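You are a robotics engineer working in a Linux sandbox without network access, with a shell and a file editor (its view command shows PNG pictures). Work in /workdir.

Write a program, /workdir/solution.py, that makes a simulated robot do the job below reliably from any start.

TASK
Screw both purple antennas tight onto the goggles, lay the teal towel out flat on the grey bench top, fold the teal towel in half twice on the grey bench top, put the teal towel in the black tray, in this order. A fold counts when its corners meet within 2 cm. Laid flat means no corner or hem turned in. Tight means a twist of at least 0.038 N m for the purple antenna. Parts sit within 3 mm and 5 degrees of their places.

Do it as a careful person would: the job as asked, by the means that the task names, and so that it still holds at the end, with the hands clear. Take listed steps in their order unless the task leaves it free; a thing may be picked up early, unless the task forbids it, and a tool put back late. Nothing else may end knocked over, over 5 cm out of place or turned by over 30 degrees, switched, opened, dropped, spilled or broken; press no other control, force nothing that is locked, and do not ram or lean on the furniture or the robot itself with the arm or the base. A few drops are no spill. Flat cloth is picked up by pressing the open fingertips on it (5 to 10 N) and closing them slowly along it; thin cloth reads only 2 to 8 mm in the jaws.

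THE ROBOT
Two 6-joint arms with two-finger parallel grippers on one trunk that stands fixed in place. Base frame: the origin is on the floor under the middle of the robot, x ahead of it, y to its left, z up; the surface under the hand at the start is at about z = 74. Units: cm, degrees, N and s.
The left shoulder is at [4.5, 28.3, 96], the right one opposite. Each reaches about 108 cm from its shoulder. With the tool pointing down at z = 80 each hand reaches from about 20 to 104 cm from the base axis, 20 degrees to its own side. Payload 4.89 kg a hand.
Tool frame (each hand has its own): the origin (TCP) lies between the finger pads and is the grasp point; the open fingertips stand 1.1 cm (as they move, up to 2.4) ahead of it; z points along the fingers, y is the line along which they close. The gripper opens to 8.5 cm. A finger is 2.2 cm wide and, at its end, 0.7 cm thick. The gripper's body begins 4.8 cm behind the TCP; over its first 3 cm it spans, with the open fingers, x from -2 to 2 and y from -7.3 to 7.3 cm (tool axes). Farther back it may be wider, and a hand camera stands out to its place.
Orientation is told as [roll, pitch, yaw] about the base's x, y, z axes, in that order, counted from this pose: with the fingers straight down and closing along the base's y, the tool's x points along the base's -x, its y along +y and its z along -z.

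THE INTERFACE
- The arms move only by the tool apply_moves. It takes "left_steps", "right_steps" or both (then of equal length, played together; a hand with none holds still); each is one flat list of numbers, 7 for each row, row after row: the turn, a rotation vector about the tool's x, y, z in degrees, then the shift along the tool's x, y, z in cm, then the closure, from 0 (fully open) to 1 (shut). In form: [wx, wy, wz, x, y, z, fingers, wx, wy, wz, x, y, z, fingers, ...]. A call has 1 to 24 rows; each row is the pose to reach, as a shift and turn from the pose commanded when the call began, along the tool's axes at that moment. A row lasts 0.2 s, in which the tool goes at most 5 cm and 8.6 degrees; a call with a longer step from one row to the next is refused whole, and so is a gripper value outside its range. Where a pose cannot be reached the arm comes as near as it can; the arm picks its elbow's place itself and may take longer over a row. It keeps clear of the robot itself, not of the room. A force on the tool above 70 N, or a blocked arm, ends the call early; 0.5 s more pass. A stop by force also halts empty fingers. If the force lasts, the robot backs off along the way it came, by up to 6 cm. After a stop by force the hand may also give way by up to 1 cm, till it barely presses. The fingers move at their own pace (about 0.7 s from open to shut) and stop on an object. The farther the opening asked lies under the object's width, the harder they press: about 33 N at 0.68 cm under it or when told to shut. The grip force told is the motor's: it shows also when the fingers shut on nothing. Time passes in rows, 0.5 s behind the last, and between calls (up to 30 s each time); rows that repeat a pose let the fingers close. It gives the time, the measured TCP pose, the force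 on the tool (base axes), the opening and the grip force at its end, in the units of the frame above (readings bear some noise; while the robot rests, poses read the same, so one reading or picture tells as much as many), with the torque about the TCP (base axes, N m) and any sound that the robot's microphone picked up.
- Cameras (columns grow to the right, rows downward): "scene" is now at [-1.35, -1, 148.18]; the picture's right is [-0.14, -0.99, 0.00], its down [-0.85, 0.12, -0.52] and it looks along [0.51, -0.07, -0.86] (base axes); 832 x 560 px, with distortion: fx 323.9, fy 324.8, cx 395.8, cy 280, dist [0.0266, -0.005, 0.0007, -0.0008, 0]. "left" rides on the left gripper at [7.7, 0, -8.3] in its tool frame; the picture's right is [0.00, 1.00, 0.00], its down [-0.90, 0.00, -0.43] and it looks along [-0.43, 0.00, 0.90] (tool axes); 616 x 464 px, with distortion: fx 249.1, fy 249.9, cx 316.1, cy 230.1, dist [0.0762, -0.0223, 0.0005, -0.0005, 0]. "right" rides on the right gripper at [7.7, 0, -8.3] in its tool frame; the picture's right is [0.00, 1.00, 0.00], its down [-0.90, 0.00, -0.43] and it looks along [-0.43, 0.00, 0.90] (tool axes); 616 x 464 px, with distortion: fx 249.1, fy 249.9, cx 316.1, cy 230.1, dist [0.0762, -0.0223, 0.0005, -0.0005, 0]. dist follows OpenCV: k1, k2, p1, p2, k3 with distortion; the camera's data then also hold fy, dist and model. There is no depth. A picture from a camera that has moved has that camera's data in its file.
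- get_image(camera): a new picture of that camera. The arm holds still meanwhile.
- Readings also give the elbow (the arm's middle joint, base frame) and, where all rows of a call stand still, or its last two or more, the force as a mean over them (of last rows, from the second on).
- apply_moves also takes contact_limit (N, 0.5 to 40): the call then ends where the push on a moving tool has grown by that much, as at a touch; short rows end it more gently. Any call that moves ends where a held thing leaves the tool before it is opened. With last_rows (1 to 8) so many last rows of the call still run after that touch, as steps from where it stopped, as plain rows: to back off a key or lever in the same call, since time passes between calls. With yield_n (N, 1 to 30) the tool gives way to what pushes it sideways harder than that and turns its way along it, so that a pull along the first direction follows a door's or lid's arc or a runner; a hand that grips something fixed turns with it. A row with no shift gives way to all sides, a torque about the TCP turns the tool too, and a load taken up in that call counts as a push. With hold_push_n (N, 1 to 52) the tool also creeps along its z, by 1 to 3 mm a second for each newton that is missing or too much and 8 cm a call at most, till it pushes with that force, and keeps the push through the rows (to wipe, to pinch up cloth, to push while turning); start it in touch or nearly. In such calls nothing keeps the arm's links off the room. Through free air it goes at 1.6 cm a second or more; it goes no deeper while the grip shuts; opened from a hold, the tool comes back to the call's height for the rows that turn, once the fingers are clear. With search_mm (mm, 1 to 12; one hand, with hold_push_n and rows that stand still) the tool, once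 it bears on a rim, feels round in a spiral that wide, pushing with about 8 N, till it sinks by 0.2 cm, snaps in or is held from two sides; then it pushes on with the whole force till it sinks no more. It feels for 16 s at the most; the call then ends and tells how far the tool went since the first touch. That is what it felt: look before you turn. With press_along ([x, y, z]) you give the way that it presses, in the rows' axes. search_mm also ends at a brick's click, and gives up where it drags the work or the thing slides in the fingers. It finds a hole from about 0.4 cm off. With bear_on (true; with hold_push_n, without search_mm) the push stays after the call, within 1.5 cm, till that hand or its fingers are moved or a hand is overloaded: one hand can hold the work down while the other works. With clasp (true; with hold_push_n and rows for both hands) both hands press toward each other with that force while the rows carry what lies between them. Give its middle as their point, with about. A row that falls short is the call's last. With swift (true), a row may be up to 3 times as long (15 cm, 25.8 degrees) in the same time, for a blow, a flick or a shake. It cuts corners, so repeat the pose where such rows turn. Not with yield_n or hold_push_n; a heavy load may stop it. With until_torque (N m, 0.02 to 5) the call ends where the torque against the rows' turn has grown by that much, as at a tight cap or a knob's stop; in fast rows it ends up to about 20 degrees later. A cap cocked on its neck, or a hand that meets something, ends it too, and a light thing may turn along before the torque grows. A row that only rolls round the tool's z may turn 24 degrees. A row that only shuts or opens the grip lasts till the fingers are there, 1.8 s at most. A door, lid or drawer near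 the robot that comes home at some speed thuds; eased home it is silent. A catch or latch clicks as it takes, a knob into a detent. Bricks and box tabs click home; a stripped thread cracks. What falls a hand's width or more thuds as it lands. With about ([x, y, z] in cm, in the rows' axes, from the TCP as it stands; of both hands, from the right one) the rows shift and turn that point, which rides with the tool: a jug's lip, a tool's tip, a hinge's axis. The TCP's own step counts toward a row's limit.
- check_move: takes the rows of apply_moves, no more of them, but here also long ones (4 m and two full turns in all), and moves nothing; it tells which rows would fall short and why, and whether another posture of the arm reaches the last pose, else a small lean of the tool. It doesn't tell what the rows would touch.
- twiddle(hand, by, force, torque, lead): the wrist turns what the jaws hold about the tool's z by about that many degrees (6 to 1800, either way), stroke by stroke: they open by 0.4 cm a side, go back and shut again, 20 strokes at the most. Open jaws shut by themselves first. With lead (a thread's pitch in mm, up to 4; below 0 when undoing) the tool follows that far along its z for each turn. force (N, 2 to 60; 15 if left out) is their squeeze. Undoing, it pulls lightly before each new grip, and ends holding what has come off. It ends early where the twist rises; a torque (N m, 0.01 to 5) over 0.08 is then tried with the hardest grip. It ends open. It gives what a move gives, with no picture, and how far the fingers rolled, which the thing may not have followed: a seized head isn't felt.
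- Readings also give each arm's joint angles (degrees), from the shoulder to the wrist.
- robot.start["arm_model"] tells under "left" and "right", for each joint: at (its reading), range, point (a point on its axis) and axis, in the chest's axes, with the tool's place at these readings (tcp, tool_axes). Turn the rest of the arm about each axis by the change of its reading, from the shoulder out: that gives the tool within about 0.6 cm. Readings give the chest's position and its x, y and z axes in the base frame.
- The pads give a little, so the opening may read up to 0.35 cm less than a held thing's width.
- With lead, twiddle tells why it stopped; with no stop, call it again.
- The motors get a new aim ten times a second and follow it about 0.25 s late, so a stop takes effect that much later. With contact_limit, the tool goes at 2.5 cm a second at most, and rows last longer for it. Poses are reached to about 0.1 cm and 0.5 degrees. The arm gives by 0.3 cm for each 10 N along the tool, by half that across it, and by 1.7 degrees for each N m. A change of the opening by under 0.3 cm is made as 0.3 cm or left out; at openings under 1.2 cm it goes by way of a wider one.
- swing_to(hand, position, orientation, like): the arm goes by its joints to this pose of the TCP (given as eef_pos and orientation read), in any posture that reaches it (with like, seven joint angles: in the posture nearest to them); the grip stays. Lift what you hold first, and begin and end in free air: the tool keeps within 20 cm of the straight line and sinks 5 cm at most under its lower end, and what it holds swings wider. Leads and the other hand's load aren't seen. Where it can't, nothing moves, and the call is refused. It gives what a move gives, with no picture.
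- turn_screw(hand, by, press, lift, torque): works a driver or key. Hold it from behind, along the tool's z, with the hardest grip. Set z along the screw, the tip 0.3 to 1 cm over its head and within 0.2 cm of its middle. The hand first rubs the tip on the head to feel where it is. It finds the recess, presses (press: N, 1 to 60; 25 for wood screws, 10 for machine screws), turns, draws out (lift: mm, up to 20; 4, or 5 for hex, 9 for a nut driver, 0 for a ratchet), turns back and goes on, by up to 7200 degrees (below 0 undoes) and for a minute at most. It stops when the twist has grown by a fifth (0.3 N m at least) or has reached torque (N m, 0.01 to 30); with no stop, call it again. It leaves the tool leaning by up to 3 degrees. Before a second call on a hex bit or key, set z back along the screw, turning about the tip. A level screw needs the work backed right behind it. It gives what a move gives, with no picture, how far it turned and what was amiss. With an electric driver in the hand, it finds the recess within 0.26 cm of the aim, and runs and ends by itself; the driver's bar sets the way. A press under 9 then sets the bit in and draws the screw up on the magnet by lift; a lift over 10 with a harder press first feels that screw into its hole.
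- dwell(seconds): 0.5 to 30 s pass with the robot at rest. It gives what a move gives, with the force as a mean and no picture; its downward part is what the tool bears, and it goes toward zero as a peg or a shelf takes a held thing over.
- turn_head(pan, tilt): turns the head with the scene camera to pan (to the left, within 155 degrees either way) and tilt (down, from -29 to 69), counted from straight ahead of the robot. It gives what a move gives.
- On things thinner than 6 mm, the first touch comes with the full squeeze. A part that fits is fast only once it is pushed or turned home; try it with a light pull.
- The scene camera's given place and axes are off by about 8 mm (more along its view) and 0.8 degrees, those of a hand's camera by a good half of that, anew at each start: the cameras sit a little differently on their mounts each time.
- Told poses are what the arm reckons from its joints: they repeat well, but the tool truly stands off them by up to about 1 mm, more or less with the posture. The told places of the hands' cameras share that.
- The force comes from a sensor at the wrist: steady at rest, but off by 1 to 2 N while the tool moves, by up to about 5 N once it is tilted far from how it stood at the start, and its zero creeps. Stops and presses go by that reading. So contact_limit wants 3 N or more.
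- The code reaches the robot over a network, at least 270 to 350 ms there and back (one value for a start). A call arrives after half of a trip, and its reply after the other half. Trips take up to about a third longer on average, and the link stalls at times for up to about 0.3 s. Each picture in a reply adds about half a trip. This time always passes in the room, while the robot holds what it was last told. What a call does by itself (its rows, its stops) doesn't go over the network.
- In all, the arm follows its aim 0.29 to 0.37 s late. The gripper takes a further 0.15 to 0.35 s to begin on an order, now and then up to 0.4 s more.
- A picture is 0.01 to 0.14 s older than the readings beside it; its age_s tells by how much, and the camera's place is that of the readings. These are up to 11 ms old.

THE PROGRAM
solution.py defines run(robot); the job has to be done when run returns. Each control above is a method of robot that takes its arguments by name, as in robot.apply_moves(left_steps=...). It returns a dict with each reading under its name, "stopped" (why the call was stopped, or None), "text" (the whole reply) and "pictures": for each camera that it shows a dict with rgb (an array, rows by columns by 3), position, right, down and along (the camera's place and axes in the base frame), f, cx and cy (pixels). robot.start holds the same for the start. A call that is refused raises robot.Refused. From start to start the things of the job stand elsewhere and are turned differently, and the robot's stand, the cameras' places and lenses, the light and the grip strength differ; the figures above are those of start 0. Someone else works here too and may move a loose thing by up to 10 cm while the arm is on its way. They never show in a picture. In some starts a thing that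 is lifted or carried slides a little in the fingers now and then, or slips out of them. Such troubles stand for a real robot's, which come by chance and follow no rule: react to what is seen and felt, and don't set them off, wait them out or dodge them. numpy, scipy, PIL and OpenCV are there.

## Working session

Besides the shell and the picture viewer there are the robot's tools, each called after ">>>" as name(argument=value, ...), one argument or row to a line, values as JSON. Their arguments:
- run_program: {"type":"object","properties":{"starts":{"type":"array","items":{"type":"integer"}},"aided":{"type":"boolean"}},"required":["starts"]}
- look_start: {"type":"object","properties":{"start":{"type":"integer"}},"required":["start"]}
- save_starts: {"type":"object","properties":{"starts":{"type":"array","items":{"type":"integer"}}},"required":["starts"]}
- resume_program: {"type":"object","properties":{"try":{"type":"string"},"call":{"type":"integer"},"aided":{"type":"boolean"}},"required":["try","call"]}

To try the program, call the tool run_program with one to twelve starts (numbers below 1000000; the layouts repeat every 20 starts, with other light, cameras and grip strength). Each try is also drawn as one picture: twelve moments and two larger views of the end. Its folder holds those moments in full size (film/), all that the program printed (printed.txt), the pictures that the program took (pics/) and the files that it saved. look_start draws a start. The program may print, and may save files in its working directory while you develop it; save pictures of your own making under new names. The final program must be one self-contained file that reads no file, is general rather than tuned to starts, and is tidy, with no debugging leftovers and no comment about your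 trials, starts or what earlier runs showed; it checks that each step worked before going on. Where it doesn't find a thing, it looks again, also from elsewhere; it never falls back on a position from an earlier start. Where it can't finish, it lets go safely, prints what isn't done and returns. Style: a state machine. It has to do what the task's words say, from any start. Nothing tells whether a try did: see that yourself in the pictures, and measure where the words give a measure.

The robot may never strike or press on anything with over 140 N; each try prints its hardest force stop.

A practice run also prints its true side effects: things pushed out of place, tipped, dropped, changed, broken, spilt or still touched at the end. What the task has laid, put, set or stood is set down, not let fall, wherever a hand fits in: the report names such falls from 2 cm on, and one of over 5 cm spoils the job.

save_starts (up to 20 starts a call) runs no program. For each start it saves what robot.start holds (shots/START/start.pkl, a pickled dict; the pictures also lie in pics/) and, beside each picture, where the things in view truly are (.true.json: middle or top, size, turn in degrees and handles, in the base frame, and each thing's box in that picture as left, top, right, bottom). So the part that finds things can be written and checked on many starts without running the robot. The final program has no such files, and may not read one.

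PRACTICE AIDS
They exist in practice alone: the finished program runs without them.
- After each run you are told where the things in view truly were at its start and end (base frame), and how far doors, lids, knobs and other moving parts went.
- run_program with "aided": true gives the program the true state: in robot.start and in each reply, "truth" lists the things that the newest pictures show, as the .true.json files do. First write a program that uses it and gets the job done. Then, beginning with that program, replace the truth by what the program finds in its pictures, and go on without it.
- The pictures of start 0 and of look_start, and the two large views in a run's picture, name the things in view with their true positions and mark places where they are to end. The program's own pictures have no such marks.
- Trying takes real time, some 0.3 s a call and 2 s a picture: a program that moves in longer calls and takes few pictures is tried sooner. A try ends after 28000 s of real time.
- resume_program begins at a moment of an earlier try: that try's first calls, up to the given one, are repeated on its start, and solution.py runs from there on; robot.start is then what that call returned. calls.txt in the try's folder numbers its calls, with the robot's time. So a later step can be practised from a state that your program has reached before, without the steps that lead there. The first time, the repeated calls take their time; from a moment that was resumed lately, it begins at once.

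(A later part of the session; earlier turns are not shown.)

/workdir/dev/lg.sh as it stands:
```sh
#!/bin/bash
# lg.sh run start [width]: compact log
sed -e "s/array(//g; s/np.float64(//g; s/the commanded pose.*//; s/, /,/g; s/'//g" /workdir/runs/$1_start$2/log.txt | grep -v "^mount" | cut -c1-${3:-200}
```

>>> run_program(
  starts=[3,5,10,11,13,15,16,18,2,8,17,9],
  aided=true,
)

```text
start 3: the program ran to its end; ended at 350 s after 148 calls; force stops 0; side effects: none; picture: runs/033_start3/film.png
truly, at the start (base frame, cm): video goggles middle [45.1, -24.2, 76.6], turned 64.0 degrees; purple antenna middle [64.5, -30.9, 74.8], turned -63.0 degrees; purple antenna middle [68.3, -25.8, 74.8], turned 150.0 degrees; teal towel middle [61.2, -1.1, 76.6], its own corners [[60.4, 1.2, 74.3], [52.7, -9.6, 74.7], [68.4, -9.6, 74.8], [55.0, 10.9, 76.0]], 23% lying open; grey bench top top [64.9, 16.0, 74.0], turned -90.0 degrees; black tray top [48.9, -51.8, 74.4], turned -90.0 degrees; antenna holder middle [58.9, -29.0, 74.9], turned -90.0 degrees; black tray middle [48.9, -51.8, 75.7], turned -90.0 degrees
truly, at the end (base frame, cm): video goggles middle [45.1, -24.2, 76.6], turned 64.0 degrees; purple antenna middle [64.5, -30.9, 74.8], turned -63.0 degrees; purple antenna middle [68.3, -25.8, 74.8], turned 150.0 degrees; teal towel middle [51.2, -52.2, 76.2], its own corners [[59.9, -46.6, 74.7], [61.7, -47.5, 76.4], [62.1, -49.0, 76.4], [61.5, -44.4, 74.8]], 25% lying open; grey bench top top [64.9, 16.0, 74.0], turned -90.0 degrees; black tray top [48.9, -51.8, 74.4], turned -90.0 degrees; black tray middle [48.9, -51.8, 75.7], turned -90.0 degrees; antenna holder middle [58.9, -29.0, 74.9], turned -90.0 degrees; folded orange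 t-shirt middle [49.3, 78.2, 77.1], turned -89.0 degrees; folded orange t-shirt middle [50.2, 78.7, 75.0], turned -91.0 degrees
done 0

start 5: the program ran to its end; ended at 388 s after 174 calls; force stops 0; side effects: none; picture: runs/033_start5/film.png
truly, at the start (base frame, cm): video goggles middle [35.6, -13.6, 76.6], turned 94.0 degrees; purple antenna middle [55.2, -10.1, 74.8], turned 104.0 degrees; purple antenna middle [58.2, -19.3, 74.8], turned -164.0 degrees; teal towel middle [47.8, 11.7, 76.6], its own corners [[46.9, 13.9, 74.3], [39.9, 3.5, 74.6], [53.8, 2.7, 75.3], [40.9, 23.2, 74.3]], 24% lying open; grey bench top top [54.9, 26.0, 74.0], turned -90.0 degrees; black tray top [38.9, -41.8, 74.4], turned -90.0 degrees; antenna holder middle [48.9, -19.0, 74.9], turned -90.0 degrees; black tray middle [38.9, -41.8, 75.7], turned -90.0 degrees
truly, at the end (base frame, cm): video goggles middle [35.6, -13.6, 76.6], turned 94.0 degrees; purple antenna middle [55.2, -10.1, 74.8], turned 104.0 degrees; purple antenna middle [58.2, -19.3, 74.8], turned -164.0 degrees; teal towel middle [39.7, -41.3, 76.2], its own corners [[50.6, -35.8, 76.7], [48.6, -37.8, 75.4], [50.5, -34.8, 75.1], [50.0, -35.5, 76.2]], 25% lying open; grey bench top top [54.9, 26.0, 74.0], turned -90.0 degrees; black tray top [38.9, -41.8, 74.4], turned -90.0 degrees; black tray middle [38.9, -41.8, 75.7], turned -90.0 degrees; antenna holder middle [48.9, -19.0, 74.9], turned -90.0 degrees
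done 1

start 10: the program ran to its end; ended at 307 s after 128 calls; force stops 1, the hardest at 70 N; side effects: none; picture: runs/033_start10/film.png
truly, at the start (base frame, cm): video goggles middle [47.6, -18.3, 76.6], turned -73.0 degrees; purple antenna middle [70.5, -28.8, 74.8], turned 92.0 degrees; purple antenna middle [62.9, -32.0, 74.8], turned -2.0 degrees; teal towel middle [59.3, 8.0, 76.6], its own corners [[56.9, 11.1, 74.3], [52.6, -2.2, 74.7], [64.9, 13.5, 74.4], [52.4, 19.3, 74.3]], 25% lying open; grey bench top top [69.9, 21.0, 74.0], turned -90.0 degrees; black tray top [53.9, -46.8, 74.4], turned -90.0 degrees; antenna holder middle [63.9, -24.0, 74.9], turned -90.0 degrees; black tray middle [53.9, -46.8, 75.7], turned -90.0 degrees
truly, at the end (base frame, cm): video goggles middle [47.6, -18.3, 76.6], turned -73.0 degrees; purple antenna middle [70.5, -28.8, 74.8], turned 92.0 degrees; purple antenna middle [62.9, -32.0, 74.8], turned -2.0 degrees; teal towel middle [55.1, -46.8, 75.9], its own corners [[65.7, -39.2, 74.7], [66.5, -42.4, 75.4], [66.0, -44.1, 76.1], [65.3, -43.1, 74.7]], 27% lying open; grey bench top top [69.9, 21.0, 74.0], turned -90.0 degrees; black tray top [53.9, -46.8, 74.4], turned -90.0 degrees; black tray middle [53.9, -46.8, 75.7], turned -90.0 degrees; antenna holder middle [63.9, -24.0, 74.9], turned -90.0 degrees; folded orange t-shirt middle [54.4, 83.2, 77.1], turned -89.0 degrees
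done 2

start 11: the program ran to its end; ended at 292 s after 127 calls; force stops 0; side effects: none; picture: runs/033_start11/film.png
truly, at the start (base frame, cm): video goggles middle [46.4, -28.5, 76.6], turned -39.0 degrees; purple antenna middle [67.4, -41.8, 74.8], turned 39.0 degrees; purple antenna middle [60.3, -33.3, 74.8], turned 178.0 degrees; teal towel middle [56.3, -2.4, 76.4], its own corners [[55.4, 1.5, 74.3], [49.9, -11.6, 74.5], [63.7, -10.6, 77.6], [49.2, 11.2, 74.3]], 25% lying open; grey bench top top [69.9, 11.0, 74.0], turned -90.0 degrees; black tray top [53.9, -56.8, 74.4], turned -90.0 degrees; antenna holder middle [63.9, -34.0, 74.9], turned -90.0 degrees; black tray middle [53.9, -56.8, 75.7], turned -90.0 degrees
truly, at the end (base frame, cm): video goggles middle [46.4, -28.5, 76.6], turned -39.0 degrees; purple antenna middle [67.4, -41.8, 74.8], turned 39.0 degrees; purple antenna middle [60.3, -33.3, 74.8], turned 178.0 degrees; teal towel middle [54.8, -56.7, 76.3], its own corners [[66.2, -52.4, 75.7], [65.2, -50.5, 74.9], [65.1, -54.1, 75.0], [66.8, -53.0, 76.6]], 23% lying open; grey bench top top [69.9, 11.0, 74.0], turned -90.0 degrees; black tray top [53.9, -56.8, 74.4], turned -90.0 degrees; black tray middle [53.9, -56.8, 75.7], turned -90.0 degrees; folded orange t-shirt middle [54.4, 73.2, 77.1], turned -89.0 degrees; antenna holder middle [63.9, -34.0, 74.9], turned -90.0 degrees; folded orange t-shirt middle [55.2, 73.7, 75.0], turned -91.0 degrees
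done 3

start 13: the program ran to its end; ended at 352 s after 149 calls; force stops 1, the hardest at 70 N; side effects: none; picture: runs/033_start13/film.png
truly, at the start (base frame, cm): video goggles middle [43.9, -18.8, 76.6], turned 122.0 degrees; purple antenna middle [66.5, -29.8, 74.8], turned 18.0 degrees; purple antenna middle [67.0, -21.3, 74.8], turned 93.0 degrees; teal towel middle [55.8, 8.0, 76.5], its own corners [[54.5, 11.2, 74.3], [48.4, -1.1, 74.6], [63.2, -0.5, 75.5], [49.0, 21.0, 74.3]], 25% lying open; grey bench top top [64.9, 21.0, 74.0], turned -90.0 degrees; black tray top [48.9, -46.8, 74.4], turned -90.0 degrees; antenna holder middle [58.9, -24.0, 74.9], turned -90.0 degrees; black tray middle [48.9, -46.8, 75.7], turned -90.0 degrees
truly, at the end (base frame, cm): video goggles middle [43.9, -18.8, 76.6], turned 122.0 degrees; purple antenna middle [66.5, -29.8, 74.8], turned 18.0 degrees; purple antenna middle [67.0, -21.3, 74.8], turned 93.0 degrees; teal towel middle [50.0, -47.5, 76.3], its own corners [[59.9, -40.2, 75.5], [57.7, -41.3, 74.7], [59.3, -41.1, 74.9], [59.1, -40.7, 75.4]], 24% lying open; grey bench top top [64.9, 21.0, 74.0], turned -90.0 degrees; black tray top [48.9, -46.8, 74.4], turned -90.0 degrees; black tray middle [48.9, -46.8, 75.7], turned -90.0 degrees; antenna holder middle [58.9, -24.0, 74.9], turned -90.0 degrees; folded orange t-shirt middle [49.4, 83.2, 77.1], turned -89.0 degrees
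done 4

start 15: the program ran to its end; ended at 345 s after 147 calls; force stops 0; side effects: none; picture: runs/033_start15/film.png
truly, at the start (base frame, cm): video goggles middle [31.9, -14.1, 76.6], turned 59.0 degrees; purple antenna middle [37.7, -31.7, 74.8], turned -1.0 degrees; purple antenna middle [30.6, -32.5, 74.8], turned 91.0 degrees; teal towel middle [50.1, 7.8, 76.4], its own corners [[48.9, 10.1, 74.3], [41.2, -0.4, 74.9], [56.9, -1.1, 77.0], [43.2, 17.7, 74.3]], 25% lying open; grey bench top top [54.9, 21.0, 74.0], turned -90.0 degrees; black tray top [38.9, -46.8, 74.4], turned -90.0 degrees; antenna holder middle [48.9, -24.0, 74.9], turned -90.0 degrees; black tray middle [38.9, -46.8, 75.7], turned -90.0 degrees
truly, at the end (base frame, cm): video goggles middle [31.9, -14.1, 76.6], turned 59.0 degrees; purple antenna middle [37.7, -31.7, 74.8], turned -1.0 degrees; purple antenna middle [30.6, -32.5, 74.8], turned 91.0 degrees; teal towel middle [40.2, -47.5, 76.5], its own corners [[50.6, -42.0, 74.7], [48.7, -43.6, 74.7], [48.9, -42.4, 74.8], [48.8, -38.1, 74.7]], 23% lying open; grey bench top top [54.9, 21.0, 74.0], turned -90.0 degrees; black tray top [38.9, -46.8, 74.4], turned -90.0 degrees; black tray middle [38.9, -46.8, 75.7], turned -90.0 degrees; antenna holder middle [48.9, -24.0, 74.9], turned -90.0 degrees; folded orange t-shirt middle [40.2, 83.7, 75.0], turned -91.0 degrees
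done 5

start 16: the program ran to its end; ended at 289 s after 128 calls; force stops 1, the hardest at 70 N; side effects: none; picture: runs/033_start16/film.png
truly, at the start (base frame, cm): video goggles middle [39.0, -25.7, 76.6], turned 105.0 degrees; purple antenna middle [56.0, -24.4, 74.8], turned -120.0 degrees; purple antenna middle [48.7, -41.6, 74.8], turned 94.0 degrees; teal towel middle [45.8, -9.3, 76.7], its own corners [[45.2, -7.4, 74.3], [36.9, -17.2, 74.8], [54.7, -9.9, 76.0], [40.6, 4.2, 74.3]], 23% lying open; grey bench top top [59.9, 11.0, 74.0], turned -90.0 degrees; black tray top [43.9, -56.8, 74.4], turned -90.0 degrees; black tray middle [43.9, -56.8, 75.7], turned -90.0 degrees; antenna holder middle [53.9, -34.0, 74.9], turned -90.0 degrees
truly, at the end (base frame, cm): video goggles middle [39.0, -25.7, 76.6], turned 105.0 degrees; purple antenna middle [56.0, -24.4, 74.8], turned -120.0 degrees; purple antenna middle [48.7, -41.6, 74.8], turned 94.0 degrees; teal towel middle [45.2, -57.5, 76.1], its own corners [[54.2, -49.2, 74.7], [55.9, -50.9, 75.1], [55.6, -50.4, 76.3], [52.4, -51.1, 74.7]], 25% lying open; grey bench top top [59.9, 11.0, 74.0], turned -90.0 degrees; black tray top [43.9, -56.8, 74.4], turned -90.0 degrees; black tray middle [43.9, -56.8, 75.7], turned -90.0 degrees; folded orange t-shirt middle [44.3, 73.2, 77.1], turned -89.0 degrees; folded orange t-shirt middle [45.2, 73.7, 75.0], turned -91.0 degrees; antenna holder middle [53.9, -34.0, 74.9], turned -90.0 degrees
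done 6

start 18: the program ran to its end; ended at 377 s after 171 calls; force stops 0; side effects: none; picture: runs/033_start18/film.png
truly, at the start (base frame, cm): video goggles middle [53.7, -29.3, 76.6], turned -86.0 degrees; purple antenna middle [69.8, -25.4, 74.8], turned -149.0 degrees; purple antenna middle [70.2, -30.8, 74.8], turned -133.0 degrees; teal towel middle [63.6, -0.2, 76.5], its own corners [[63.4, 2.5, 74.3], [54.5, -7.7, 74.7], [71.4, -0.4, 76.1], [60.7, 15.6, 74.3]], 25% lying open; grey bench top top [69.9, 11.0, 74.0], turned -90.0 degrees; black tray top [53.9, -56.8, 74.4], turned -90.0 degrees; black tray middle [53.9, -56.8, 75.7], turned -90.0 degrees; antenna holder middle [63.9, -34.0, 74.9], turned -90.0 degrees
truly, at the end (base frame, cm): video goggles middle [53.7, -29.3, 76.6], turned -86.0 degrees; purple antenna middle [69.8, -25.4, 74.8], turned -149.0 degrees; purple antenna middle [70.2, -30.8, 74.8], turned -133.0 degrees; teal towel middle [54.7, -57.8, 76.6], its own corners [[63.0, -53.3, 75.5], [63.2, -49.6, 76.1], [65.2, -50.3, 75.8], [62.8, -49.1, 74.7]], 22% lying open; grey bench top top [69.9, 11.0, 74.0], turned -90.0 degrees; black tray top [53.9, -56.8, 74.4], turned -90.0 degrees; black tray middle [53.9, -56.8, 75.7], turned -90.0 degrees; folded orange t-shirt middle [54.4, 73.2, 77.1], turned -89.0 degrees; antenna holder middle [63.9, -34.0, 74.9], turned -90.0 degrees; folded orange t-shirt middle [55.2, 73.7, 75.0], turned -91.0 degrees
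done 7

start 2: the program ran to its end; ended at 276 s after 122 calls; force stops 0; side effects: none; picture: runs/033_start2/film.png
truly, at the start (base frame, cm): video goggles middle [49.7, -9.7, 76.6], turned -178.0 degrees; purple antenna middle [64.6, -17.9, 74.8], turned 125.0 degrees; purple antenna middle [64.9, -11.2, 75.5], turned -130.0 degrees; teal towel middle [53.7, 11.9, 76.6], its own corners [[51.4, 15.5, 74.3], [46.9, 2.2, 74.9], [61.7, 16.2, 74.9], [45.5, 23.1, 74.3]], 24% lying open; grey bench top top [69.9, 31.0, 74.0], turned -90.0 degrees; black tray top [53.9, -36.8, 74.4], turned -90.0 degrees; black tray middle [53.9, -36.8, 75.7], turned -90.0 degrees; antenna holder middle [62.3, -10.2, 74.9], turned -90.0 degrees
truly, at the end (base frame, cm): video goggles middle [49.7, -9.7, 76.6], turned -178.0 degrees; purple antenna middle [64.6, -17.9, 74.8], turned 125.0 degrees; purple antenna middle [64.9, -11.2, 75.5], turned -130.0 degrees; teal towel middle [54.5, 28.5, 74.3], its own corners [[68.5, 6.2, 74.3], [39.6, 7.3, 75.2], [42.3, 50.7, 74.3], [70.4, 49.7, 74.7]], 98% lying open; grey bench top top [69.9, 31.0, 74.0], turned -90.0 degrees; antenna holder middle [62.3, -10.2, 74.9], turned -90.0 degrees
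slow

start 8: the program ran to its end; ended at 413 s after 183 calls; force stops 1, the hardest at 70 N; side effects: none; picture: runs/033_start8/film.png
truly, at the start (base frame, cm): video goggles middle [43.9, -14.4, 76.6], turned 91.0 degrees; purple antenna middle [68.0, -19.1, 74.8], turned -11.0 degrees; purple antenna middle [59.5, -23.6, 75.4], turned 4.0 degrees; teal towel middle [51.7, 3.7, 76.6], its own corners [[50.4, 6.2, 74.3], [44.9, -5.7, 74.4], [57.4, -6.0, 78.8], [44.0, 16.4, 74.3]], 24% lying open; grey bench top top [64.9, 26.0, 74.0], turned -90.0 degrees; black tray top [48.9, -41.8, 74.4], turned -90.0 degrees; black tray middle [48.9, -41.8, 75.7], turned -90.0 degrees; antenna holder middle [60.7, -17.4, 74.9], turned -88.0 degrees
truly, at the end (base frame, cm): video goggles middle [43.9, -14.4, 76.6], turned 91.0 degrees; purple antenna middle [68.0, -19.1, 74.8], turned -11.0 degrees; purple antenna middle [59.5, -23.6, 75.4], turned 4.0 degrees; teal towel middle [50.7, -41.7, 76.1], its own corners [[60.1, -35.0, 75.7], [59.9, -35.4, 75.2], [61.0, -37.0, 74.9], [62.3, -35.9, 75.0]], 25% lying open; grey bench top top [64.9, 26.0, 74.0], turned -90.0 degrees; black tray top [48.9, -41.8, 74.4], turned -90.0 degrees; black tray middle [48.9, -41.8, 75.7], turned -90.0 degrees; antenna holder middle [60.7, -17.4, 74.9], turned -88.0 degrees
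done 9

start 17: the program ran to its end; ended at 346 s after 150 calls; force stops 3, the hardest at 70 N; side effects: none; picture: runs/033_start17/film.png
truly, at the start (base frame, cm): video goggles middle [35.4, -25.6, 76.6], turned 1.0 degrees; purple antenna middle [46.6, -14.6, 74.8], turned 60.0 degrees; purple antenna middle [57.6, -21.0, 74.8], turned 7.0 degrees; teal towel middle [53.0, -1.1, 76.6], its own corners [[52.4, 1.2, 74.3], [44.0, -9.0, 74.7], [60.8, -0.2, 75.3], [49.3, 14.2, 74.3]], 25% lying open; grey bench top top [59.9, 21.0, 74.0], turned -90.0 degrees; black tray top [43.9, -46.8, 74.4], turned -90.0 degrees; antenna holder middle [53.9, -24.0, 74.9], turned -90.0 degrees; black tray middle [43.9, -46.8, 75.7], turned -90.0 degrees
truly, at the end (base frame, cm): video goggles middle [35.4, -25.6, 76.6], turned 1.0 degrees; purple antenna middle [46.6, -14.6, 74.8], turned 60.0 degrees; purple antenna middle [57.6, -21.0, 74.8], turned 7.0 degrees; teal towel middle [45.1, -47.3, 76.1], its own corners [[54.9, -40.4, 76.0], [52.2, -40.6, 74.7], [54.1, -39.6, 74.8], [54.4, -38.5, 75.2]], 25% lying open; grey bench top top [59.9, 21.0, 74.0], turned -90.0 degrees; black tray top [43.9, -46.8, 74.4], turned -90.0 degrees; black tray middle [43.9, -46.8, 75.7], turned -90.0 degrees; antenna holder middle [53.9, -24.0, 74.9], turned -90.0 degrees; folded orange t-shirt middle [44.3, 83.2, 77.1], turned -89.0 degrees; folded orange t-shirt middle [45.2, 83.7, 75.0], turned -91.0 degrees
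done 10

start 9: the program ran to its end; ended at 342 s after 145 calls; force stops 0; side effects: none; picture: runs/033_start9/film.png
truly, at the start (base frame, cm): video goggles middle [41.3, -12.8, 76.6], turned 125.0 degrees; purple antenna middle [65.5, -11.7, 74.8], turned -101.0 degrees; purple antenna middle [65.2, -23.1, 74.8], turned -47.0 degrees; teal towel middle [59.8, 7.8, 76.5], its own corners [[59.6, 10.8, 74.3], [50.8, 0.2, 74.6], [67.2, 10.9, 75.0], [56.1, 22.1, 74.3]], 24% lying open; grey bench top top [64.9, 26.0, 74.0], turned -90.0 degrees; black tray top [48.9, -41.8, 74.4], turned -90.0 degrees; antenna holder middle [58.9, -19.0, 74.9], turned -90.0 degrees; black tray middle [48.9, -41.8, 75.7], turned -90.0 degrees
truly, at the end (base frame, cm): video goggles middle [41.3, -12.8, 76.6], turned 125.0 degrees; purple antenna middle [65.5, -11.7, 74.8], turned -101.0 degrees; purple antenna middle [65.2, -23.1, 74.8], turned -47.0 degrees; teal towel middle [49.4, -42.2, 76.7], its own corners [[58.9, -33.5, 75.4], [56.3, -34.8, 74.7], [55.2, -36.6, 76.4], [58.0, -35.4, 79.5]], 20% lying open; grey bench top top [64.9, 26.0, 74.0], turned -90.0 degrees; black tray top [48.9, -41.8, 74.4], turned -90.0 degrees; black tray middle [48.9, -41.8, 75.7], turned -90.0 degrees; antenna holder middle [58.9, -19.0, 74.9], turned -90.0 degrees
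done 11
```

```bash
cd /workdir; for s in 3 5 10 11 13 15 16 18 8 17 9; do echo "== $s $(grep variant runs/033_start$s/log.txt | cut -c1-110 | tr -d "' ")"; bash dev/lg.sh 033 $s 130 | grep -E "^(HANG|FOLD|SWEPT|T1|T2|SGRIP|STOWED|FREE|  widths|SETBACK)" | sed 's/ (0\.[0-9]*,[0-9.]*)//' | tail -n +3; done
```

```text
== 3 variant0{bites:(1.6,2.6),shift:(0.45,0.35),t1:(0.3,1.0),over:0.5,sd:1.5}37.0-6.04220
FOLD1 Ln(-1.5 15.9 0.3) Lf(0.6 -13.8 1.0) Rn(1.3 13.7 0.3) Rf(-0.4 -15.9 0.3) m31.8
  widths [0.84,1.0]
HANG C(0.3 -0.7 7.3) D(1.3 1.2 6.1) A(-0.2 0.2 3.2) B(-1.4 -0.6 6.8) m3.2
FOLD2 C(-1.1 -0.7 1.3) D(0.1 1.0 1.8) A(2.6 0.2 0.3) B(-1.6 -0.7 0.3) m4.3
SWEPT C(-0.8 1.1 1.6) D(-0.7 0.6 3.4) A(1.6 -1.2 0.3) B(-0.8 0.6 0.3) m3.4
T1 C(-1.0 0.0 1.5) D(-0.2 0.8 3.2) A(2.1 -0.7 0.4) B(-1.0 0.2 0.3) m3.2
T2 C(-1.4 -0.8 1.5) D(-0.1 0.6 1.9) A(2.1 -0.2 0.6) B(-1.4 -0.3 0.3) m3.6
SGRIP C(-0.5 0.2 5.0) D(-0.6 0.9 6.7) A(1.6 -1.2 4.0) B(-0.4 0.1 2.5) m3.1
STOWED C(-0.5 -0.2 3.7) D(-1.0 -0.3 5.4) A(1.2 2.0 2.7) B(0.1 -1.4 0.7) m3.6
FREE C(0.8 -2.1 2.4) D(0.4 -0.6 2.4) A(0.2 2.5 0.8) B(-1.4 0.3 0.7) m4.6
== 5 variant1{bites:(1.6,3.4),shift:(0.45,0.35),t1:(0.3,1.0),over:0.5,sd:1.5}37.04.980329
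FOLD1 Ln(0.2 -14.8 0.4) Lf(-1.5 12.9 0.2) Rn(0.7 -13.8 0.6) Rf(0.5 15.7 0.3) m30.5
  widths [0.92,0.97]
HANG C(2.8 -0.9 6.2) D(0.1 1.1 6.0) A(-1.3 -0.2 5.9) B(-1.5 0.1 4.1) m4.4
FOLD2 C(-0.3 -0.8 1.6) D(0.1 0.0 1.2) A(-1.4 0.1 0.3) B(1.5 0.6 0.3) m2.9
SWEPT C(0.0 0.4 2.9) D(-0.4 0.2 2.1) A(-1.1 1.0 0.5) B(-0.4 0.3 0.3) m1.3
T1 C(0.0 -0.5 1.6) D(0.1 -0.1 1.1) A(-1.4 0.3 0.3) B(1.5 0.7 0.3) m2.9
T2 C(-1.0 -0.7 1.6) D(-0.9 -0.2 1.2) A(-2.0 0.2 0.5) B(0.5 0.6 0.3) m2.6
SGRIP C(-0.0 -0.1 4.8) D(0.1 0.2 4.3) A(-0.7 0.7 2.5) B(0.7 -0.8 3.2) m2.0
STOWED C(0.0 0.1 3.6) D(-0.2 0.2 3.0) A(-0.6 -1.2 0.7) B(0.9 0.9 1.9) m2.6
FREE C(0.7 0.2 2.7) D(0.1 0.5 2.2) A(-1.3 -1.8 1.4) B(0.6 1.2 1.1) m3.6
== 10 variant2{bites:(1.6,2.6),shift:(0.8,0.35),t1:(0.3,1.0),over:0.5,sd:1.5}39.20.1011368
FOLD1 Ln(-0.8 15.1 0.9) Lf(0.5 -14.6 1.2) Rn(0.5 14.4 0.5) Rf(-0.1 -15.0 0.8) m30.0
  widths [0.96,0.81]
HANG C(1.1 0.2 6.3) D(0.9 -0.8 5.3) A(-2.4 -0.4 6.0) B(0.2 1.2 1.8) m3.6
FOLD2 C(-1.0 0.1 2.1) D(0.1 -1.0 1.4) A(-1.8 -0.6 0.4) B(2.8 1.4 0.3) m4.9
SWEPT C(-0.5 1.0 2.6) D(0.2 -0.3 1.8) A(-0.9 0.7 0.5) B(0.7 -0.8 0.2) m2.2
T1 C(-1.0 -0.5 2.0) D(0.2 -1.2 1.4) A(-1.1 -0.1 0.3) B(2.7 0.3 0.3) m3.8
T2 C(-1.8 -0.0 2.3) D(-0.8 -0.2 1.6) A(-2.0 0.4 0.5) B(1.8 0.6 0.3) m3.8
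SGRIP C(-1.0 0.9 6.3) D(0.1 -0.1 4.9) A(-0.5 0.5 2.7) B(1.4 -1.2 3.7) m3.2
STOWED C(-1.0 -0.9 5.2) D(0.2 0.2 3.7) A(-0.4 -0.3 1.5) B(1.3 1.1 2.4) m3.0
FREE C(0.1 -1.9 2.1) D(0.6 -0.2 1.4) A(-0.6 -0.9 0.7) B(-0.2 3.0 0.7) m4.9
== 11 variant3{bites:(1.6,3.4),shift:(0.8,0.35),t1:(0.3,1.0),over:1.2,sd:1.5}39.2-11.38281
FOLD1 Ln(0.0 15.2 0.8) Lf(0.3 -14.3 0.7) Rn(-0.2 14.3 0.3) Rf(-0.2 -15.3 0.5) m30.5
  widths [1.21,0.82]
HANG C(1.6 -0.6 6.0) D(1.3 -0.2 5.3) A(0.2 1.9 1.4) B(-3.1 -1.0 6.1) m4.7
FOLD2 C(-0.6 -0.7 1.8) D(-0.2 -0.2 1.3) A(2.8 1.8 0.3) B(-2.1 -1.0 0.3) m5.6
SWEPT C(-0.4 0.8 2.1) D(0.0 0.3 1.6) A(1.1 -0.4 0.1) B(-1.7 0.5 0.3) m2.9
T1 C(-0.8 -1.0 1.8) D(-0.1 -0.6 1.3) A(2.1 0.5 0.3) B(-2.7 -1.0 0.3) m5.0
T2 C(-1.2 -0.5 1.3) D(-1.1 -0.2 0.7) A(1.6 0.7 0.3) B(-2.4 0.1 0.3) m4.0
SGRIP C(-0.1 -0.1 5.5) D(0.1 0.2 4.6) A(1.0 -0.8 2.3) B(-0.9 0.7 2.5) m2.4
STOWED C(0.2 -0.0 3.9) D(-0.2 -0.0 2.9) A(0.7 0.9 1.1) B(-0.7 -0.8 1.1) m2.2
FREE C(1.0 -0.5 2.6) D(0.4 0.1 1.7) A(-0.6 2.0 0.9) B(-0.7 -1.6 1.0) m3.6
== 13 variant4{bites:(1.6,2.6),shift:(0.45,0.35),t1:(1.0,1.0),over:1.2,sd:1.5}37.0-0.87868
FOLD1 Ln(0.4 15.0 0.8) Lf(0.4 -14.8 1.2) Rn(-0.2 14.8 0.3) Rf(-0.5 -14.9 0.3) m29.9
  widths [1.04,0.97]
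HANG C(1.0 0.3 5.2) D(0.9 -0.5 5.9) A(-0.1 0.3 5.0) B(-1.8 -0.2 5.5) m2.8
FOLD2 C(0.6 0.6 1.3) D(0.0 -0.5 1.9) A(0.3 0.2 0.9) B(-1.1 -0.3 0.3) m1.9
SWEPT C(-0.7 0.5 1.5) D(-0.1 0.1 3.3) A(-0.5 0.3 0.9) B(-0.8 0.7 0.3) m0.9
T1 C(0.6 0.8 1.2) D(0.1 -0.7 1.6) A(0.2 0.6 0.7) B(-1.0 0.2 0.3) m1.7
T2 C(0.3 0.5 1.0) D(-0.2 -0.8 1.6) A(-0.2 0.2 0.6) B(-1.3 0.1 0.3) m1.6
SGRIP C(0.1 0.2 3.6) D(0.6 -0.8 5.5) A(-0.0 0.0 2.7) B(-0.7 0.5 2.5) m1.8
STOWED C(-0.3 0.0 2.5) D(0.8 0.6 4.3) A(-0.0 0.0 1.7) B(-0.4 -0.6 1.3) m1.7
FREE C(0.1 0.1 1.4) D(0.9 0.6 1.5) A(0.3 -0.3 0.9) B(-1.3 -0.5 0.7) m2.5
== 15 variant5{bites:(1.6,3.4),shift:(0.45,0.35),t1:(1.0,1.0),over:1.2,sd:1.5}37.03.862596
FOLD1 Ln(0.2 14.9 1.0) Lf(0.4 -15.0 1.0) Rn(-0.1 15.0 0.4) Rf(-0.5 -14.8 0.3) m30.0
  widths [0.97,0.88]
HANG C(1.0 1.0 1.4) D(2.7 -0.5 6.2) A(-1.4 -0.1 5.2) B(-2.4 -0.6 5.8) m5.1
FOLD2 C(2.4 2.6 0.3) D(-0.4 -1.4 3.3) A(-1.4 -0.4 2.2) B(-0.6 -0.9 0.3) m4.9
SWEPT C(0.7 0.4 0.1) D(0.5 -0.7 2.7) A(-0.1 0.3 2.6) B(-0.0 -0.2 0.3) m1.2
T1 C(2.1 1.1 0.3) D(-0.2 -2.6 2.4) A(-0.4 -0.8 2.2) B(-0.3 -0.8 0.3) m4.4
T2 C(1.7 0.1 0.3) D(-0.8 -1.0 2.0) A(-0.4 0.6 1.1) B(-0.7 0.6 0.3) m2.7
SGRIP C(0.9 -1.7 3.5) D(-0.1 0.3 3.9) A(-0.2 0.7 4.1) B(-0.7 0.8 2.3) m3.0
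STOWED C(1.6 1.1 2.1) D(-0.1 0.1 2.3) A(-0.8 -0.4 2.6) B(-0.8 -0.7 0.8) m3.0
FREE C(-0.5 3.4 0.7) D(1.4 -0.5 0.7) A(-0.4 -0.9 0.8) B(-0.5 -2.1 0.7) m5.5
== 16 variant6{bites:(1.6,2.6),shift:(0.8,0.35),t1:(1.0,1.0),over:0.5,sd:2.3}37.0-7.253040
FOLD1 Ln(-1.2 14.9 1.8) Lf(0.2 -14.6 0.9) Rn(0.5 14.7 0.6) Rf(0.5 -15.1 0.3) m30.0
  widths [0.96,0.89]
HANG C(0.9 -0.1 5.4) D(3.0 1.0 6.4) A(-0.4 -0.5 5.1) B(-3.4 -0.3 7.1) m6.5
FOLD2 C(0.6 -0.4 1.2) D(1.1 0.6 2.2) A(1.2 -0.2 0.3) B(-2.8 0.0 0.3) m4.0
SWEPT C(-0.1 0.4 0.8) D(-0.0 0.5 1.5) A(-0.2 -0.2 0.3) B(-2.8 0.4 0.3) m2.8
T1 C(-0.3 -1.1 1.3) D(0.2 -0.5 2.3) A(0.9 -0.6 0.3) B(-2.9 -0.2 0.3) m3.8
T2 C(-0.1 0.1 1.2) D(0.1 0.2 2.3) A(0.9 0.0 0.3) B(-2.6 0.6 0.6) m3.6
SGRIP C(0.3 -0.2 5.3) D(0.3 0.1 7.0) A(0.6 -1.0 3.8) B(-1.1 1.2 3.4) m2.8
STOWED C(0.2 0.2 4.4) D(-0.4 0.0 5.8) A(1.0 0.8 2.4) B(-0.9 -1.0 2.0) m2.6
FREE C(1.4 -0.5 1.1) D(1.1 0.0 2.3) A(-0.3 1.2 0.7) B(-2.1 -0.7 0.7) m3.5
== 18 variant7{bites:(1.6,3.4),shift:(0.8,0.35),t1:(1.0,1.0),over:0.5,sd:2.3}39.2-10.71581
HANG Ln(1.8 16.1 7.7) Lf(0.5 -13.4 6.0) Rn(0.5 13.2 3.5) Rf(-2.9 -15.8 6.0) m32.2
FOLD1 Ln(-1.9 16.4 0.3) Lf(0.5 -13.3 1.1) Rn(1.4 13.2 0.3) Rf(0.1 -16.3 0.3) m32.8
  widths [1.16,1.2]
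HANG C(1.8 1.6 5.5) D(1.4 -0.9 7.2) A(-2.9 -0.7 8.5) B(-0.1 0.1 3.2) m5.2
FOLD2 C(1.5 1.7 0.9) D(-0.4 -1.2 1.2) A(-3.1 -0.7 0.3) B(2.1 0.3 0.7) m5.3
SWEPT C(0.5 0.6 1.3) D(0.6 -0.7 2.0) A(-1.6 1.8 0.2) B(1.7 -0.4 0.7) m4.0
T1 C(1.1 0.1 1.6) D(0.1 -1.6 1.8) A(-2.7 0.1 0.3) B(1.6 -0.6 0.8) m4.4
T2 C(-0.0 0.3 1.5) D(-1.7 -1.6 1.9) A(-3.9 0.3 0.3) B(0.3 -0.4 0.7) m4.3
SGRIP C(0.3 0.5 4.9) D(-0.1 -1.4 5.3) A(-1.2 1.3 3.3) B(0.9 -0.4 3.8) m3.0
STOWED C(-0.4 0.1 3.3) D(1.4 0.2 3.8) A(-1.1 -1.5 1.6) B(0.2 1.1 1.8) m3.0
FREE C(-0.3 1.0 2.1) D(1.7 0.3 1.8) A(-0.5 -2.7 1.5) B(-0.8 1.5 0.7) m4.2
== 8 variant9{bites:(1.6,3.4),shift:(0.45,0.35),t1:(0.6,0.4),over:1.2,sd:2.3}37.04.198977
FOLD1 Ln(-0.7 -14.8 0.3) Lf(-0.5 15.1 0.3) Rn(0.5 -15.0 0.6) Rf(0.8 14.6 0.8) m30.1
  widths [1.07,1.25]
HANG C(1.2 0.9 4.2) D(2.8 -1.0 6.8) A(-2.1 0.8 4.3) B(-2.1 -0.8 5.4) m5.2
FOLD2 C(1.3 1.5 0.7) D(-1.2 -1.9 0.9) A(0.9 1.2 0.3) B(-1.1 -1.0 0.7) m4.2
SWEPT C(-0.6 0.9 1.1) D(0.2 -0.5 1.0) A(-0.7 1.2 0.4) B(0.0 0.2 1.3) m1.8
T1 C(1.3 1.2 1.0) D(-0.1 -2.2 0.8) A(1.1 1.0 0.5) B(-0.2 -0.3 0.8) m3.6
T2 C(-0.2 1.3 1.6) D(-0.9 -0.9 0.6) A(-0.6 1.2 1.1) B(-1.0 1.4 0.5) m2.3
SGRIP C(0.6 0.4 5.3) D(-0.1 -1.2 4.0) A(-0.1 0.3 4.8) B(-0.2 0.4 3.5) m1.7
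STOWED C(-0.6 0.4 3.9) D(1.5 0.1 2.6) A(-0.3 -0.3 3.5) B(-0.6 -0.3 2.1) m2.1
FREE C(-0.7 0.8 1.7) D(1.5 -0.1 1.0) A(-0.9 0.4 1.2) B(0.2 -1.2 0.9) m2.5
== 17 variant10{bites:(1.6,2.6),shift:(0.8,0.35),t1:(0.6,0.4),over:1.2,sd:2.3}37.0-8.51711
FOLD1 Ln(0.7 14.2 0.7) Lf(-1.8 -15.5 1.0) Rn(0.2 15.4 0.8) Rf(1.0 -14.2 0.9) m31.0
  widths [0.95,0.95]
HANG C(1.2 0.4 4.1) D(1.1 -0.6 7.2) A(-1.1 -0.5 4.8) B(-1.3 0.6 5.6) m2.7
FOLD2 C(1.6 0.4 1.9) D(-1.5 -1.1 1.6) A(0.4 -0.2 0.7) B(-0.6 0.9 0.3) m3.4
SWEPT C(0.2 0.1 1.8) D(-1.4 1.4 3.1) A(0.0 -0.1 1.4) B(-1.0 0.7 0.2) m2.1
T1 C(1.0 -0.6 1.5) D(-2.0 -1.7 2.2) A(0.1 -0.5 0.7) B(-1.0 0.4 0.3) m3.2
T2 C(0.1 0.0 0.9) D(-2.4 -1.0 2.1) A(-0.5 0.6 0.3) B(-1.7 1.2 0.3) m2.7
SGRIP C(0.9 0.2 5.8) D(-0.6 -0.7 4.6) A(0.4 -0.1 4.7) B(-0.8 0.5 3.0) m1.7
STOWED C(-0.1 1.0 4.0) D(0.8 -0.3 3.0) A(0.0 0.3 3.0) B(-0.7 -1.0 1.1) m2.1
FREE C(0.5 1.3 1.2) D(1.0 -0.6 2.0) A(0.2 0.2 0.8) B(-1.7 -0.8 0.7) m3.0
== 9 variant11{bites:(1.6,3.4),shift:(0.8,0.35),t1:(0.6,0.4),over:1.2,sd:2.3}37.05.023001
FOLD1 Ln(0.2 -14.7 0.3) Lf(-0.3 14.8 0.3) Rn(0.3 -14.9 1.5) Rf(-0.2 14.9 1.5) m29.8
  widths [1.08,0.96]
HANG C(-0.3 -1.5 5.0) D(2.6 1.3 5.9) A(-0.8 -1.1 4.4) B(-1.5 1.2 6.2) m4.2
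FOLD2 C(0.5 -2.2 0.4) D(0.3 1.5 1.9) A(0.8 -1.1 0.3) B(-1.7 1.9 0.3) m4.7
SWEPT C(1.1 -1.6 2.7) D(-0.7 1.0 2.6) A(1.0 -1.0 0.6) B(-1.7 2.0 1.2) m4.6
T1 C(1.3 -2.0 1.0) D(0.4 0.9 2.3) A(1.3 -1.1 0.3) B(-1.0 2.1 0.4) m4.7
T2 C(0.1 0.6 0.3) D(-0.9 1.5 3.6) A(0.0 2.6 0.3) B(-2.3 3.4 1.4) m3.7
SGRIP C(1.4 -2.1 3.9) D(0.2 0.8 7.6) A(0.1 -0.2 1.8) B(-1.5 1.4 4.2) m4.5
STOWED C(2.2 1.7 2.5) D(-0.8 -0.3 6.0) A(0.1 0.3 0.6) B(-1.5 -1.7 2.6) m5.0
FREE C(1.8 1.6 1.4) D(0.9 -0.3 5.5) A(-0.8 0.3 0.7) B(-1.9 -1.5 2.4) m4.8
```

```bash
cd /workdir; sed -n '/# Folding/,/# Stowing/p' dev/g_towel_029.py; for s in 0 1 2 4 6 7 8 9 12 14 17 19; do echo "== $s"; bash dev/lg.sh 029 $s 150 | grep -E "C\(" | sed 's/ (0\.[0-9]*,[0-9.]*)//' | tail -n 7 | head -5; done | head -90
```

```text
    # Folding.

    def fold_once(self, frame):
        """Hang the towel from a short hem, lay half of it down and the other half back on it.

        Returns the two corners that lie below.
        """
        arms, site = self.arms, self.site
        k = right_end(frame, TOWEL_LONG)
        start = np.array([np.clip(site.back - 52.0, site.front - 0.5, self.FOLD_X - 8.5),
                          max(site.right - 3.0, 1.0) + TOWEL_SHORT / 2])
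        ahead = np.array([1.0, 0.0])
        self.take_edge({LEFT: corner_of(frame, k), RIGHT: corner_of(frame, k + 1)}, start)
        middle, line, _ = self.line()
        self.carry([(middle[:2] + 3 * heading(line - 90), 14.0, line), (start + 6 * ahead, TOWEL_LONG + 4, 90),
                    (start, TOWEL_LONG + 2, 90)], step=4.5)
        self.tauten(TOWEL_SHORT)
        self.carry([(start + run * ahead, clearance, 90)
                    for run, clearance in ((6, TOWEL_LONG - 6), (28, 23), (42, 17), (24, 12), (18, 8.5))])
        tips = {}
        for hand in HANDS:
            expected = Corner(start + (9.0, SIDE[hand] * TOWEL_SHORT / 2), (1.0, -SIDE[hand]))
            tips[hand] = Towel(arms.view(hand), site.z + CLOTH).corner_near(expected, 9.0).tip
        log("UNDER", tips, tw(arms))  # dev
        line = azimuth(tips[LEFT] - tips[RIGHT])
        end, back = tips[LEFT] + (P["delta"] - self.span / 2) * heading(line), heading(line - 90)
        self.carry([(end + 4 * back, 5.0, line), (end + back, 2.1, line), (end - 0.2 * back, 0.6, line)], step=1.5)
        self.release(HANDS)
        return tips

    def slide(self, middle, shift):
        """Shift the folded towel under the fingertips of both hands."""
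        arms = self.arms
        self.press({hand: middle + (0.0, 10.0 * SIDE[hand]) for hand in HANDS}, dict.fromkeys(HANDS, attitude()),
                   6.0, 3 * CLOTH, push=4.5)
        arms.move({hand: arms.aim[hand].but(shift=at(shift, 0.0)) for hand in HANDS}, step=1.5)
        arms.move({hand: arms.aim[hand].but(shift=12 * UP) for hand in HANDS})

    def fold_again(self, frame):
        """Turn the right-hand half of the folded towel over onto the other; returns where the four corners meet.

        The left hand holds the two loose corners and rolls over with them, so that they land flat.
        """
        arms, site = self.arms, self.site
        k = right_end(frame, TOWEL_SHORT)
        goal, way = frame[k - 1], unit(frame[k - 1] - frame[k] + frame[(k + 2) % 4] - frame[(k + 1) % 4])
        across = heading(azimuth(way) - 90.0)
        corners = {LEFT: corner_of(frame, k), RIGHT: corner_of(frame, k + 1)}
        yaws = {hand: azimuth(corner.inward) for hand, corner in corners.items()}
        self.rep = rep = Rep(arms, goal, way, across); rep("START")  # dev
        corner = self.pinch(corners, yaws, 2, 1.0, leans={LEFT: 35.0})[LEFT]
        rep("GRIP")  # dev
        held, crease, inward = arms.aim[LEFT], arms.aim[RIGHT].position[:2], unit(across - way)
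        grip = held.axes.T @ (at(corner.tip + 0.4 * corner.inward, site.z + 2.5 + CLOTH) - held.position)
        roll = Rotation.from_matrix(attitude(azimuth(-inward), 55.0, azimuth(inward)) @ held.axes.T).as_rotvec()

        def loose(run, inset, rise, share=1.0):
            axes = Rotation.from_rotvec(share * roll).as_matrix() @ held.axes
            place = corner.tip + run / TOWEL_SHORT * (goal - corner.tip) + inset * across
            return Pose(at(place, site.z + rise) - axes @ grip, axes, 0.0)

        def creased(run, clearance):
            return self.shut_at(RIGHT, crease + run * way - P["slack"] * min(1, run / 14) * across, clearance, yaws[RIGHT])

        e, r = P["arc"], P["rarc"]
        arms.move({LEFT: [loose(2, 0.4, 6, 0.2), loose(6, 0.6, 10.5, 0.45), loose(11, 0.9, 13.3, 0.7),
                          loose(16, 1.3, 13.5 + e, 0.9), loose(21 + 0.5 * e, 1.8, 12 + 0.8 * e), loose(25 + 0.8 * e, 2.2, 8.8 + 0.6 * e)],
                   RIGHT: [creased(*station) for station in ((2, 5.5), (6, 10), (11, 12.5), (16, 12 + r), (20 + 0.5 * r, 10 + 0.8 * r), (22 + r, 7 + 0.5 * r))]},
                  step=2.5)
        self.confirm(HANDS)
        rep("MID")  # dev
        arms.move({LEFT: loose(25.8, 2.3, 7.3), RIGHT: creased(22.2, 4.0)}, step=2.0)
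        self.release([RIGHT])
        arms.move({LEFT: loose(TOWEL_SHORT - 2.3, 2.3, 4.8)}, step=1.5)
        self.confirm([LEFT])
        rep("SET")  # dev
        arms.jaws({LEFT: 7.0}, rows=4)
        arms.move({LEFT: [arms.aim[LEFT].but(shift=at(-3 * inward, rise)) for rise in (3.0, 12.0)]})
        rep("FOLD2")  # dev
        return goal

    # Stowing.
== 0
GRIP C(-0.6 -0.5 0.3) D(-0.1 -0.7 2.9) B(-27.8 1.0 3.1) A(-28.6 0.5 4.0) max 28.5 F 1.4
MID C(-0.7 -0.5 0.3) D(-0.2 -0.6 3.0) B(-3.9 1.8 8.1) A(-3.1 1.3 9.1) max 4.4 F 4.7
SET C(-0.7 -0.5 0.3) D(-0.2 -0.5 2.0) B(-2.1 1.8 3.9) A(-1.2 1.4 4.9) max 3.0 F 3.2
FOLD2 C(-0.7 -0.5 0.3) D(-0.0 -0.6 1.7) B(-0.7 -0.8 2.4) A(0.2 -0.0 2.4) max 1.2 F 1.9
SGRIP C(-3.4 0.1 0.3) D(-4.2 -0.1 1.2) B(-4.2 -0.5 2.0) A(-3.6 0.5 2.2) max 1.2 F 1.0
== 1
GRIP C(0.3 1.6 0.3) D(-1.6 0.9 0.3) B(-27.3 -0.6 3.0) A(-30.4 0.6 2.4) max 30.7 F 2.2
MID C(0.3 1.6 0.3) D(-1.6 0.9 0.3) B(-1.6 7.6 1.5) A(-4.3 2.1 9.0) max 6.7 F 2.9
SET C(0.3 1.6 0.3) D(-1.6 0.9 0.3) B(-1.6 7.6 1.5) A(-2.4 2.2 4.8) max 6.7 F 2.6
FOLD2 C(0.3 1.6 0.3) D(-1.6 0.9 0.3) B(-1.6 7.6 1.5) A(-1.6 1.2 1.4) max 6.7 F 3.4
SGRIP C(-2.0 1.6 0.4) D(-2.7 1.1 0.3) B(-1.3 6.2 2.9) A(-4.9 2.3 2.2) max 5.3 F 0.5
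== 2
START C(0.1 -0.0 0.4) D(-0.1 -0.3 0.9) B(-28.2 0.1 0.9) A(-29.7 0.2 0.3) max 29.8 F 0.4
GRIP C(-0.1 0.4 0.4) D(0.0 0.5 0.9) B(-28.2 1.6 2.8) A(-29.2 2.5 0.3) max 29.3 F 0.5
== 4
START C(0.2 0.0 0.7) D(0.2 0.2 2.5) B(-28.3 -0.2 0.9) A(-29.4 -0.2 0.3) max 29.6 F 0.4
GRIP C(0.1 0.3 0.5) D(0.4 0.7 2.0) B(-28.0 1.1 2.8) A(-28.9 1.9 0.3) max 29.4 F 2.5
== 6
GRIP C(-0.8 0.8 0.6) D(-0.9 0.7 1.1) B(-29.3 1.0 2.9) A(-29.8 2.2 0.3) max 29.0 F 1.6
MID C(-0.7 0.8 0.6) D(-0.9 0.7 1.1) B(-3.5 2.3 9.2) A(-18.0 12.9 0.3) max 21.0 F 3.1
SET C(-0.7 1.4 0.2) D(-0.8 1.3 0.7) B(-2.3 2.2 4.5) A(-17.9 13.0 0.3) max 20.7 F 2.4
FOLD2 C(-0.7 1.2 0.4) D(-0.8 1.1 1.0) B(0.4 -0.6 3.4) A(-17.9 13.0 0.3) max 22.8 F 2.0
SGRIP C(-4.7 1.3 2.2) D(-4.7 1.3 2.6) B(-4.1 -0.3 2.0) A(-16.8 11.2 0.3) max 17.1 F 0.8
== 7
GRIP C(-1.4 -0.3 0.3) D(-0.9 -0.2 0.8) B(-29.0 0.1 4.2) A(-29.2 -0.8 2.8) max 28.3 F 2.0
MID C(-1.4 -0.3 0.3) D(-0.9 -0.1 0.9) B(-2.5 1.3 9.8) A(-4.4 1.6 10.5) max 3.8 F 4.0
SET C(-1.2 -0.3 0.3) D(-0.7 -0.0 0.7) B(-1.5 1.3 5.1) A(-2.8 1.7 6.0) max 2.7 F 5.8
FOLD2 C(-1.3 -0.3 0.3) D(-0.7 -0.0 0.7) B(2.2 -2.1 0.9) A(1.1 -1.4 1.5) max 3.9 F 4.1
SGRIP C(-2.8 0.0 2.5) D(-2.7 0.2 3.4) B(-1.7 -1.9 1.4) A(-2.4 -1.2 3.3) max 2.3 F 0.4
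== 8
GRIP C(-0.9 -0.1 0.3) D(-0.5 -0.1 1.0) B(-29.3 0.5 3.8) A(-30.0 -0.2 2.7) max 29.5 F 2.1
MID C(-0.8 -0.1 0.3) D(-0.4 -0.1 1.1) B(-2.6 1.5 8.8) A(-3.1 2.0 9.5) max 3.4 F 3.3
SET C(-0.7 0.0 0.2) D(-0.2 -0.1 0.7) B(-1.6 1.7 4.1) A(-2.1 2.1 4.8) max 2.9 F 2.7
FOLD2 C(-0.7 0.0 0.3) D(-0.3 -0.1 0.8) B(3.2 0.5 0.6) A(1.4 -0.7 2.1) max 3.9 F 3.4
SGRIP C(-2.5 0.3 2.3) D(-2.5 -0.1 3.6) B(-0.8 0.0 1.8) A(-2.1 -0.7 3.4) max 1.7 F 0.4
== 9
START C(-2.1 -0.3 0.3) D(-0.1 0.1 0.4) B(-28.6 -0.4 0.9) A(-32.0 -0.4 0.3) max 31.8 F 0.3
GRIP C(-2.3 0.3 0.3) D(-0.4 1.1 0.5) B(-29.8 1.6 3.2) A(-31.7 1.4 0.3) max 31.3 F 0.6
== 12
START C(-0.1 0.1 0.6) D(0.0 0.2 1.6) B(-28.4 0.2 1.3) A(-29.8 0.2 0.3) max 29.8 F 0.4
GRIP C(-0.1 0.7 0.6) D(0.1 0.9 1.3) B(-28.6 1.3 3.4) A(-29.5 1.2 0.3) max 29.6 F 1.0
MID C(-0.1 0.7 0.6) D(0.1 0.9 1.3) B(-3.1 2.0 8.9) A(-20.0 14.3 0.4) max 24.2 F 6.9
SET C(-0.2 0.8 0.3) D(0.0 1.1 0.8) B(-1.9 2.0 3.9) A(-20.1 14.4 0.3) max 24.2 F 1.0
FOLD2 C(-0.2 0.7 0.3) D(0.1 0.9 0.9) B(1.1 0.2 3.6) A(-20.1 14.4 0.3) max 25.6 F 1.5
== 14
GRIP C(0.1 0.8 0.3) D(0.3 1.1 1.5) B(-28.4 1.5 3.0) A(-28.7 1.1 2.5) max 28.9 F 3.1
MID C(0.1 0.7 0.3) D(0.2 1.1 1.5) B(-3.9 2.1 8.0) A(-4.4 2.5 8.7) max 4.8 F 2.0
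SET C(-0.0 0.7 0.3) D(0.1 1.1 1.5) B(-2.1 2.1 3.9) A(-2.5 2.6 4.5) max 3.2 F 3.2
FOLD2 C(0.1 0.7 0.3) D(0.2 1.0 1.4) B(-0.5 0.6 1.8) A(-1.4 0.9 3.4) max 1.6 F 1.8
SGRIP C(-3.4 1.0 0.3) D(-3.0 1.1 1.0) B(-4.1 0.8 2.0) A(-5.0 0.8 3.5) max 2.0 F 1.0
== 17
START C(-0.2 0.2 0.3) D(-2.1 0.3 0.3) B(-28.4 -0.2 1.8) A(-31.7 -0.2 0.3) max 31.4 F 0.5
== 19
START C(-0.6 -0.1 0.3) D(-0.2 0.0 1.0) B(-28.8 0.0 0.9) A(-30.3 0.1 0.3) max 30.1 F 1.2
GRIP C(-1.0 -0.3 0.3) D(-0.7 -0.4 0.9) B(-29.5 0.9 3.6) A(-30.0 0.4 2.7) max 29.3 F 1.2
MID C(-1.2 -0.3 0.3) D(-0.9 -0.4 0.9) B(-2.8 1.7 8.9) A(-3.2 2.1 9.6) max 3.4 F 0.8
SET C(-1.2 -0.3 0.2) D(-0.9 -0.4 0.7) B(-1.7 1.7 4.2) A(-2.2 2.1 4.9) max 2.8 F 3.5
FOLD2 C(-1.2 -0.3 0.3) D(-0.9 -0.4 0.9) B(4.3 0.7 0.3) A(3.0 0.6 0.9) max 5.6 F 1.8
```

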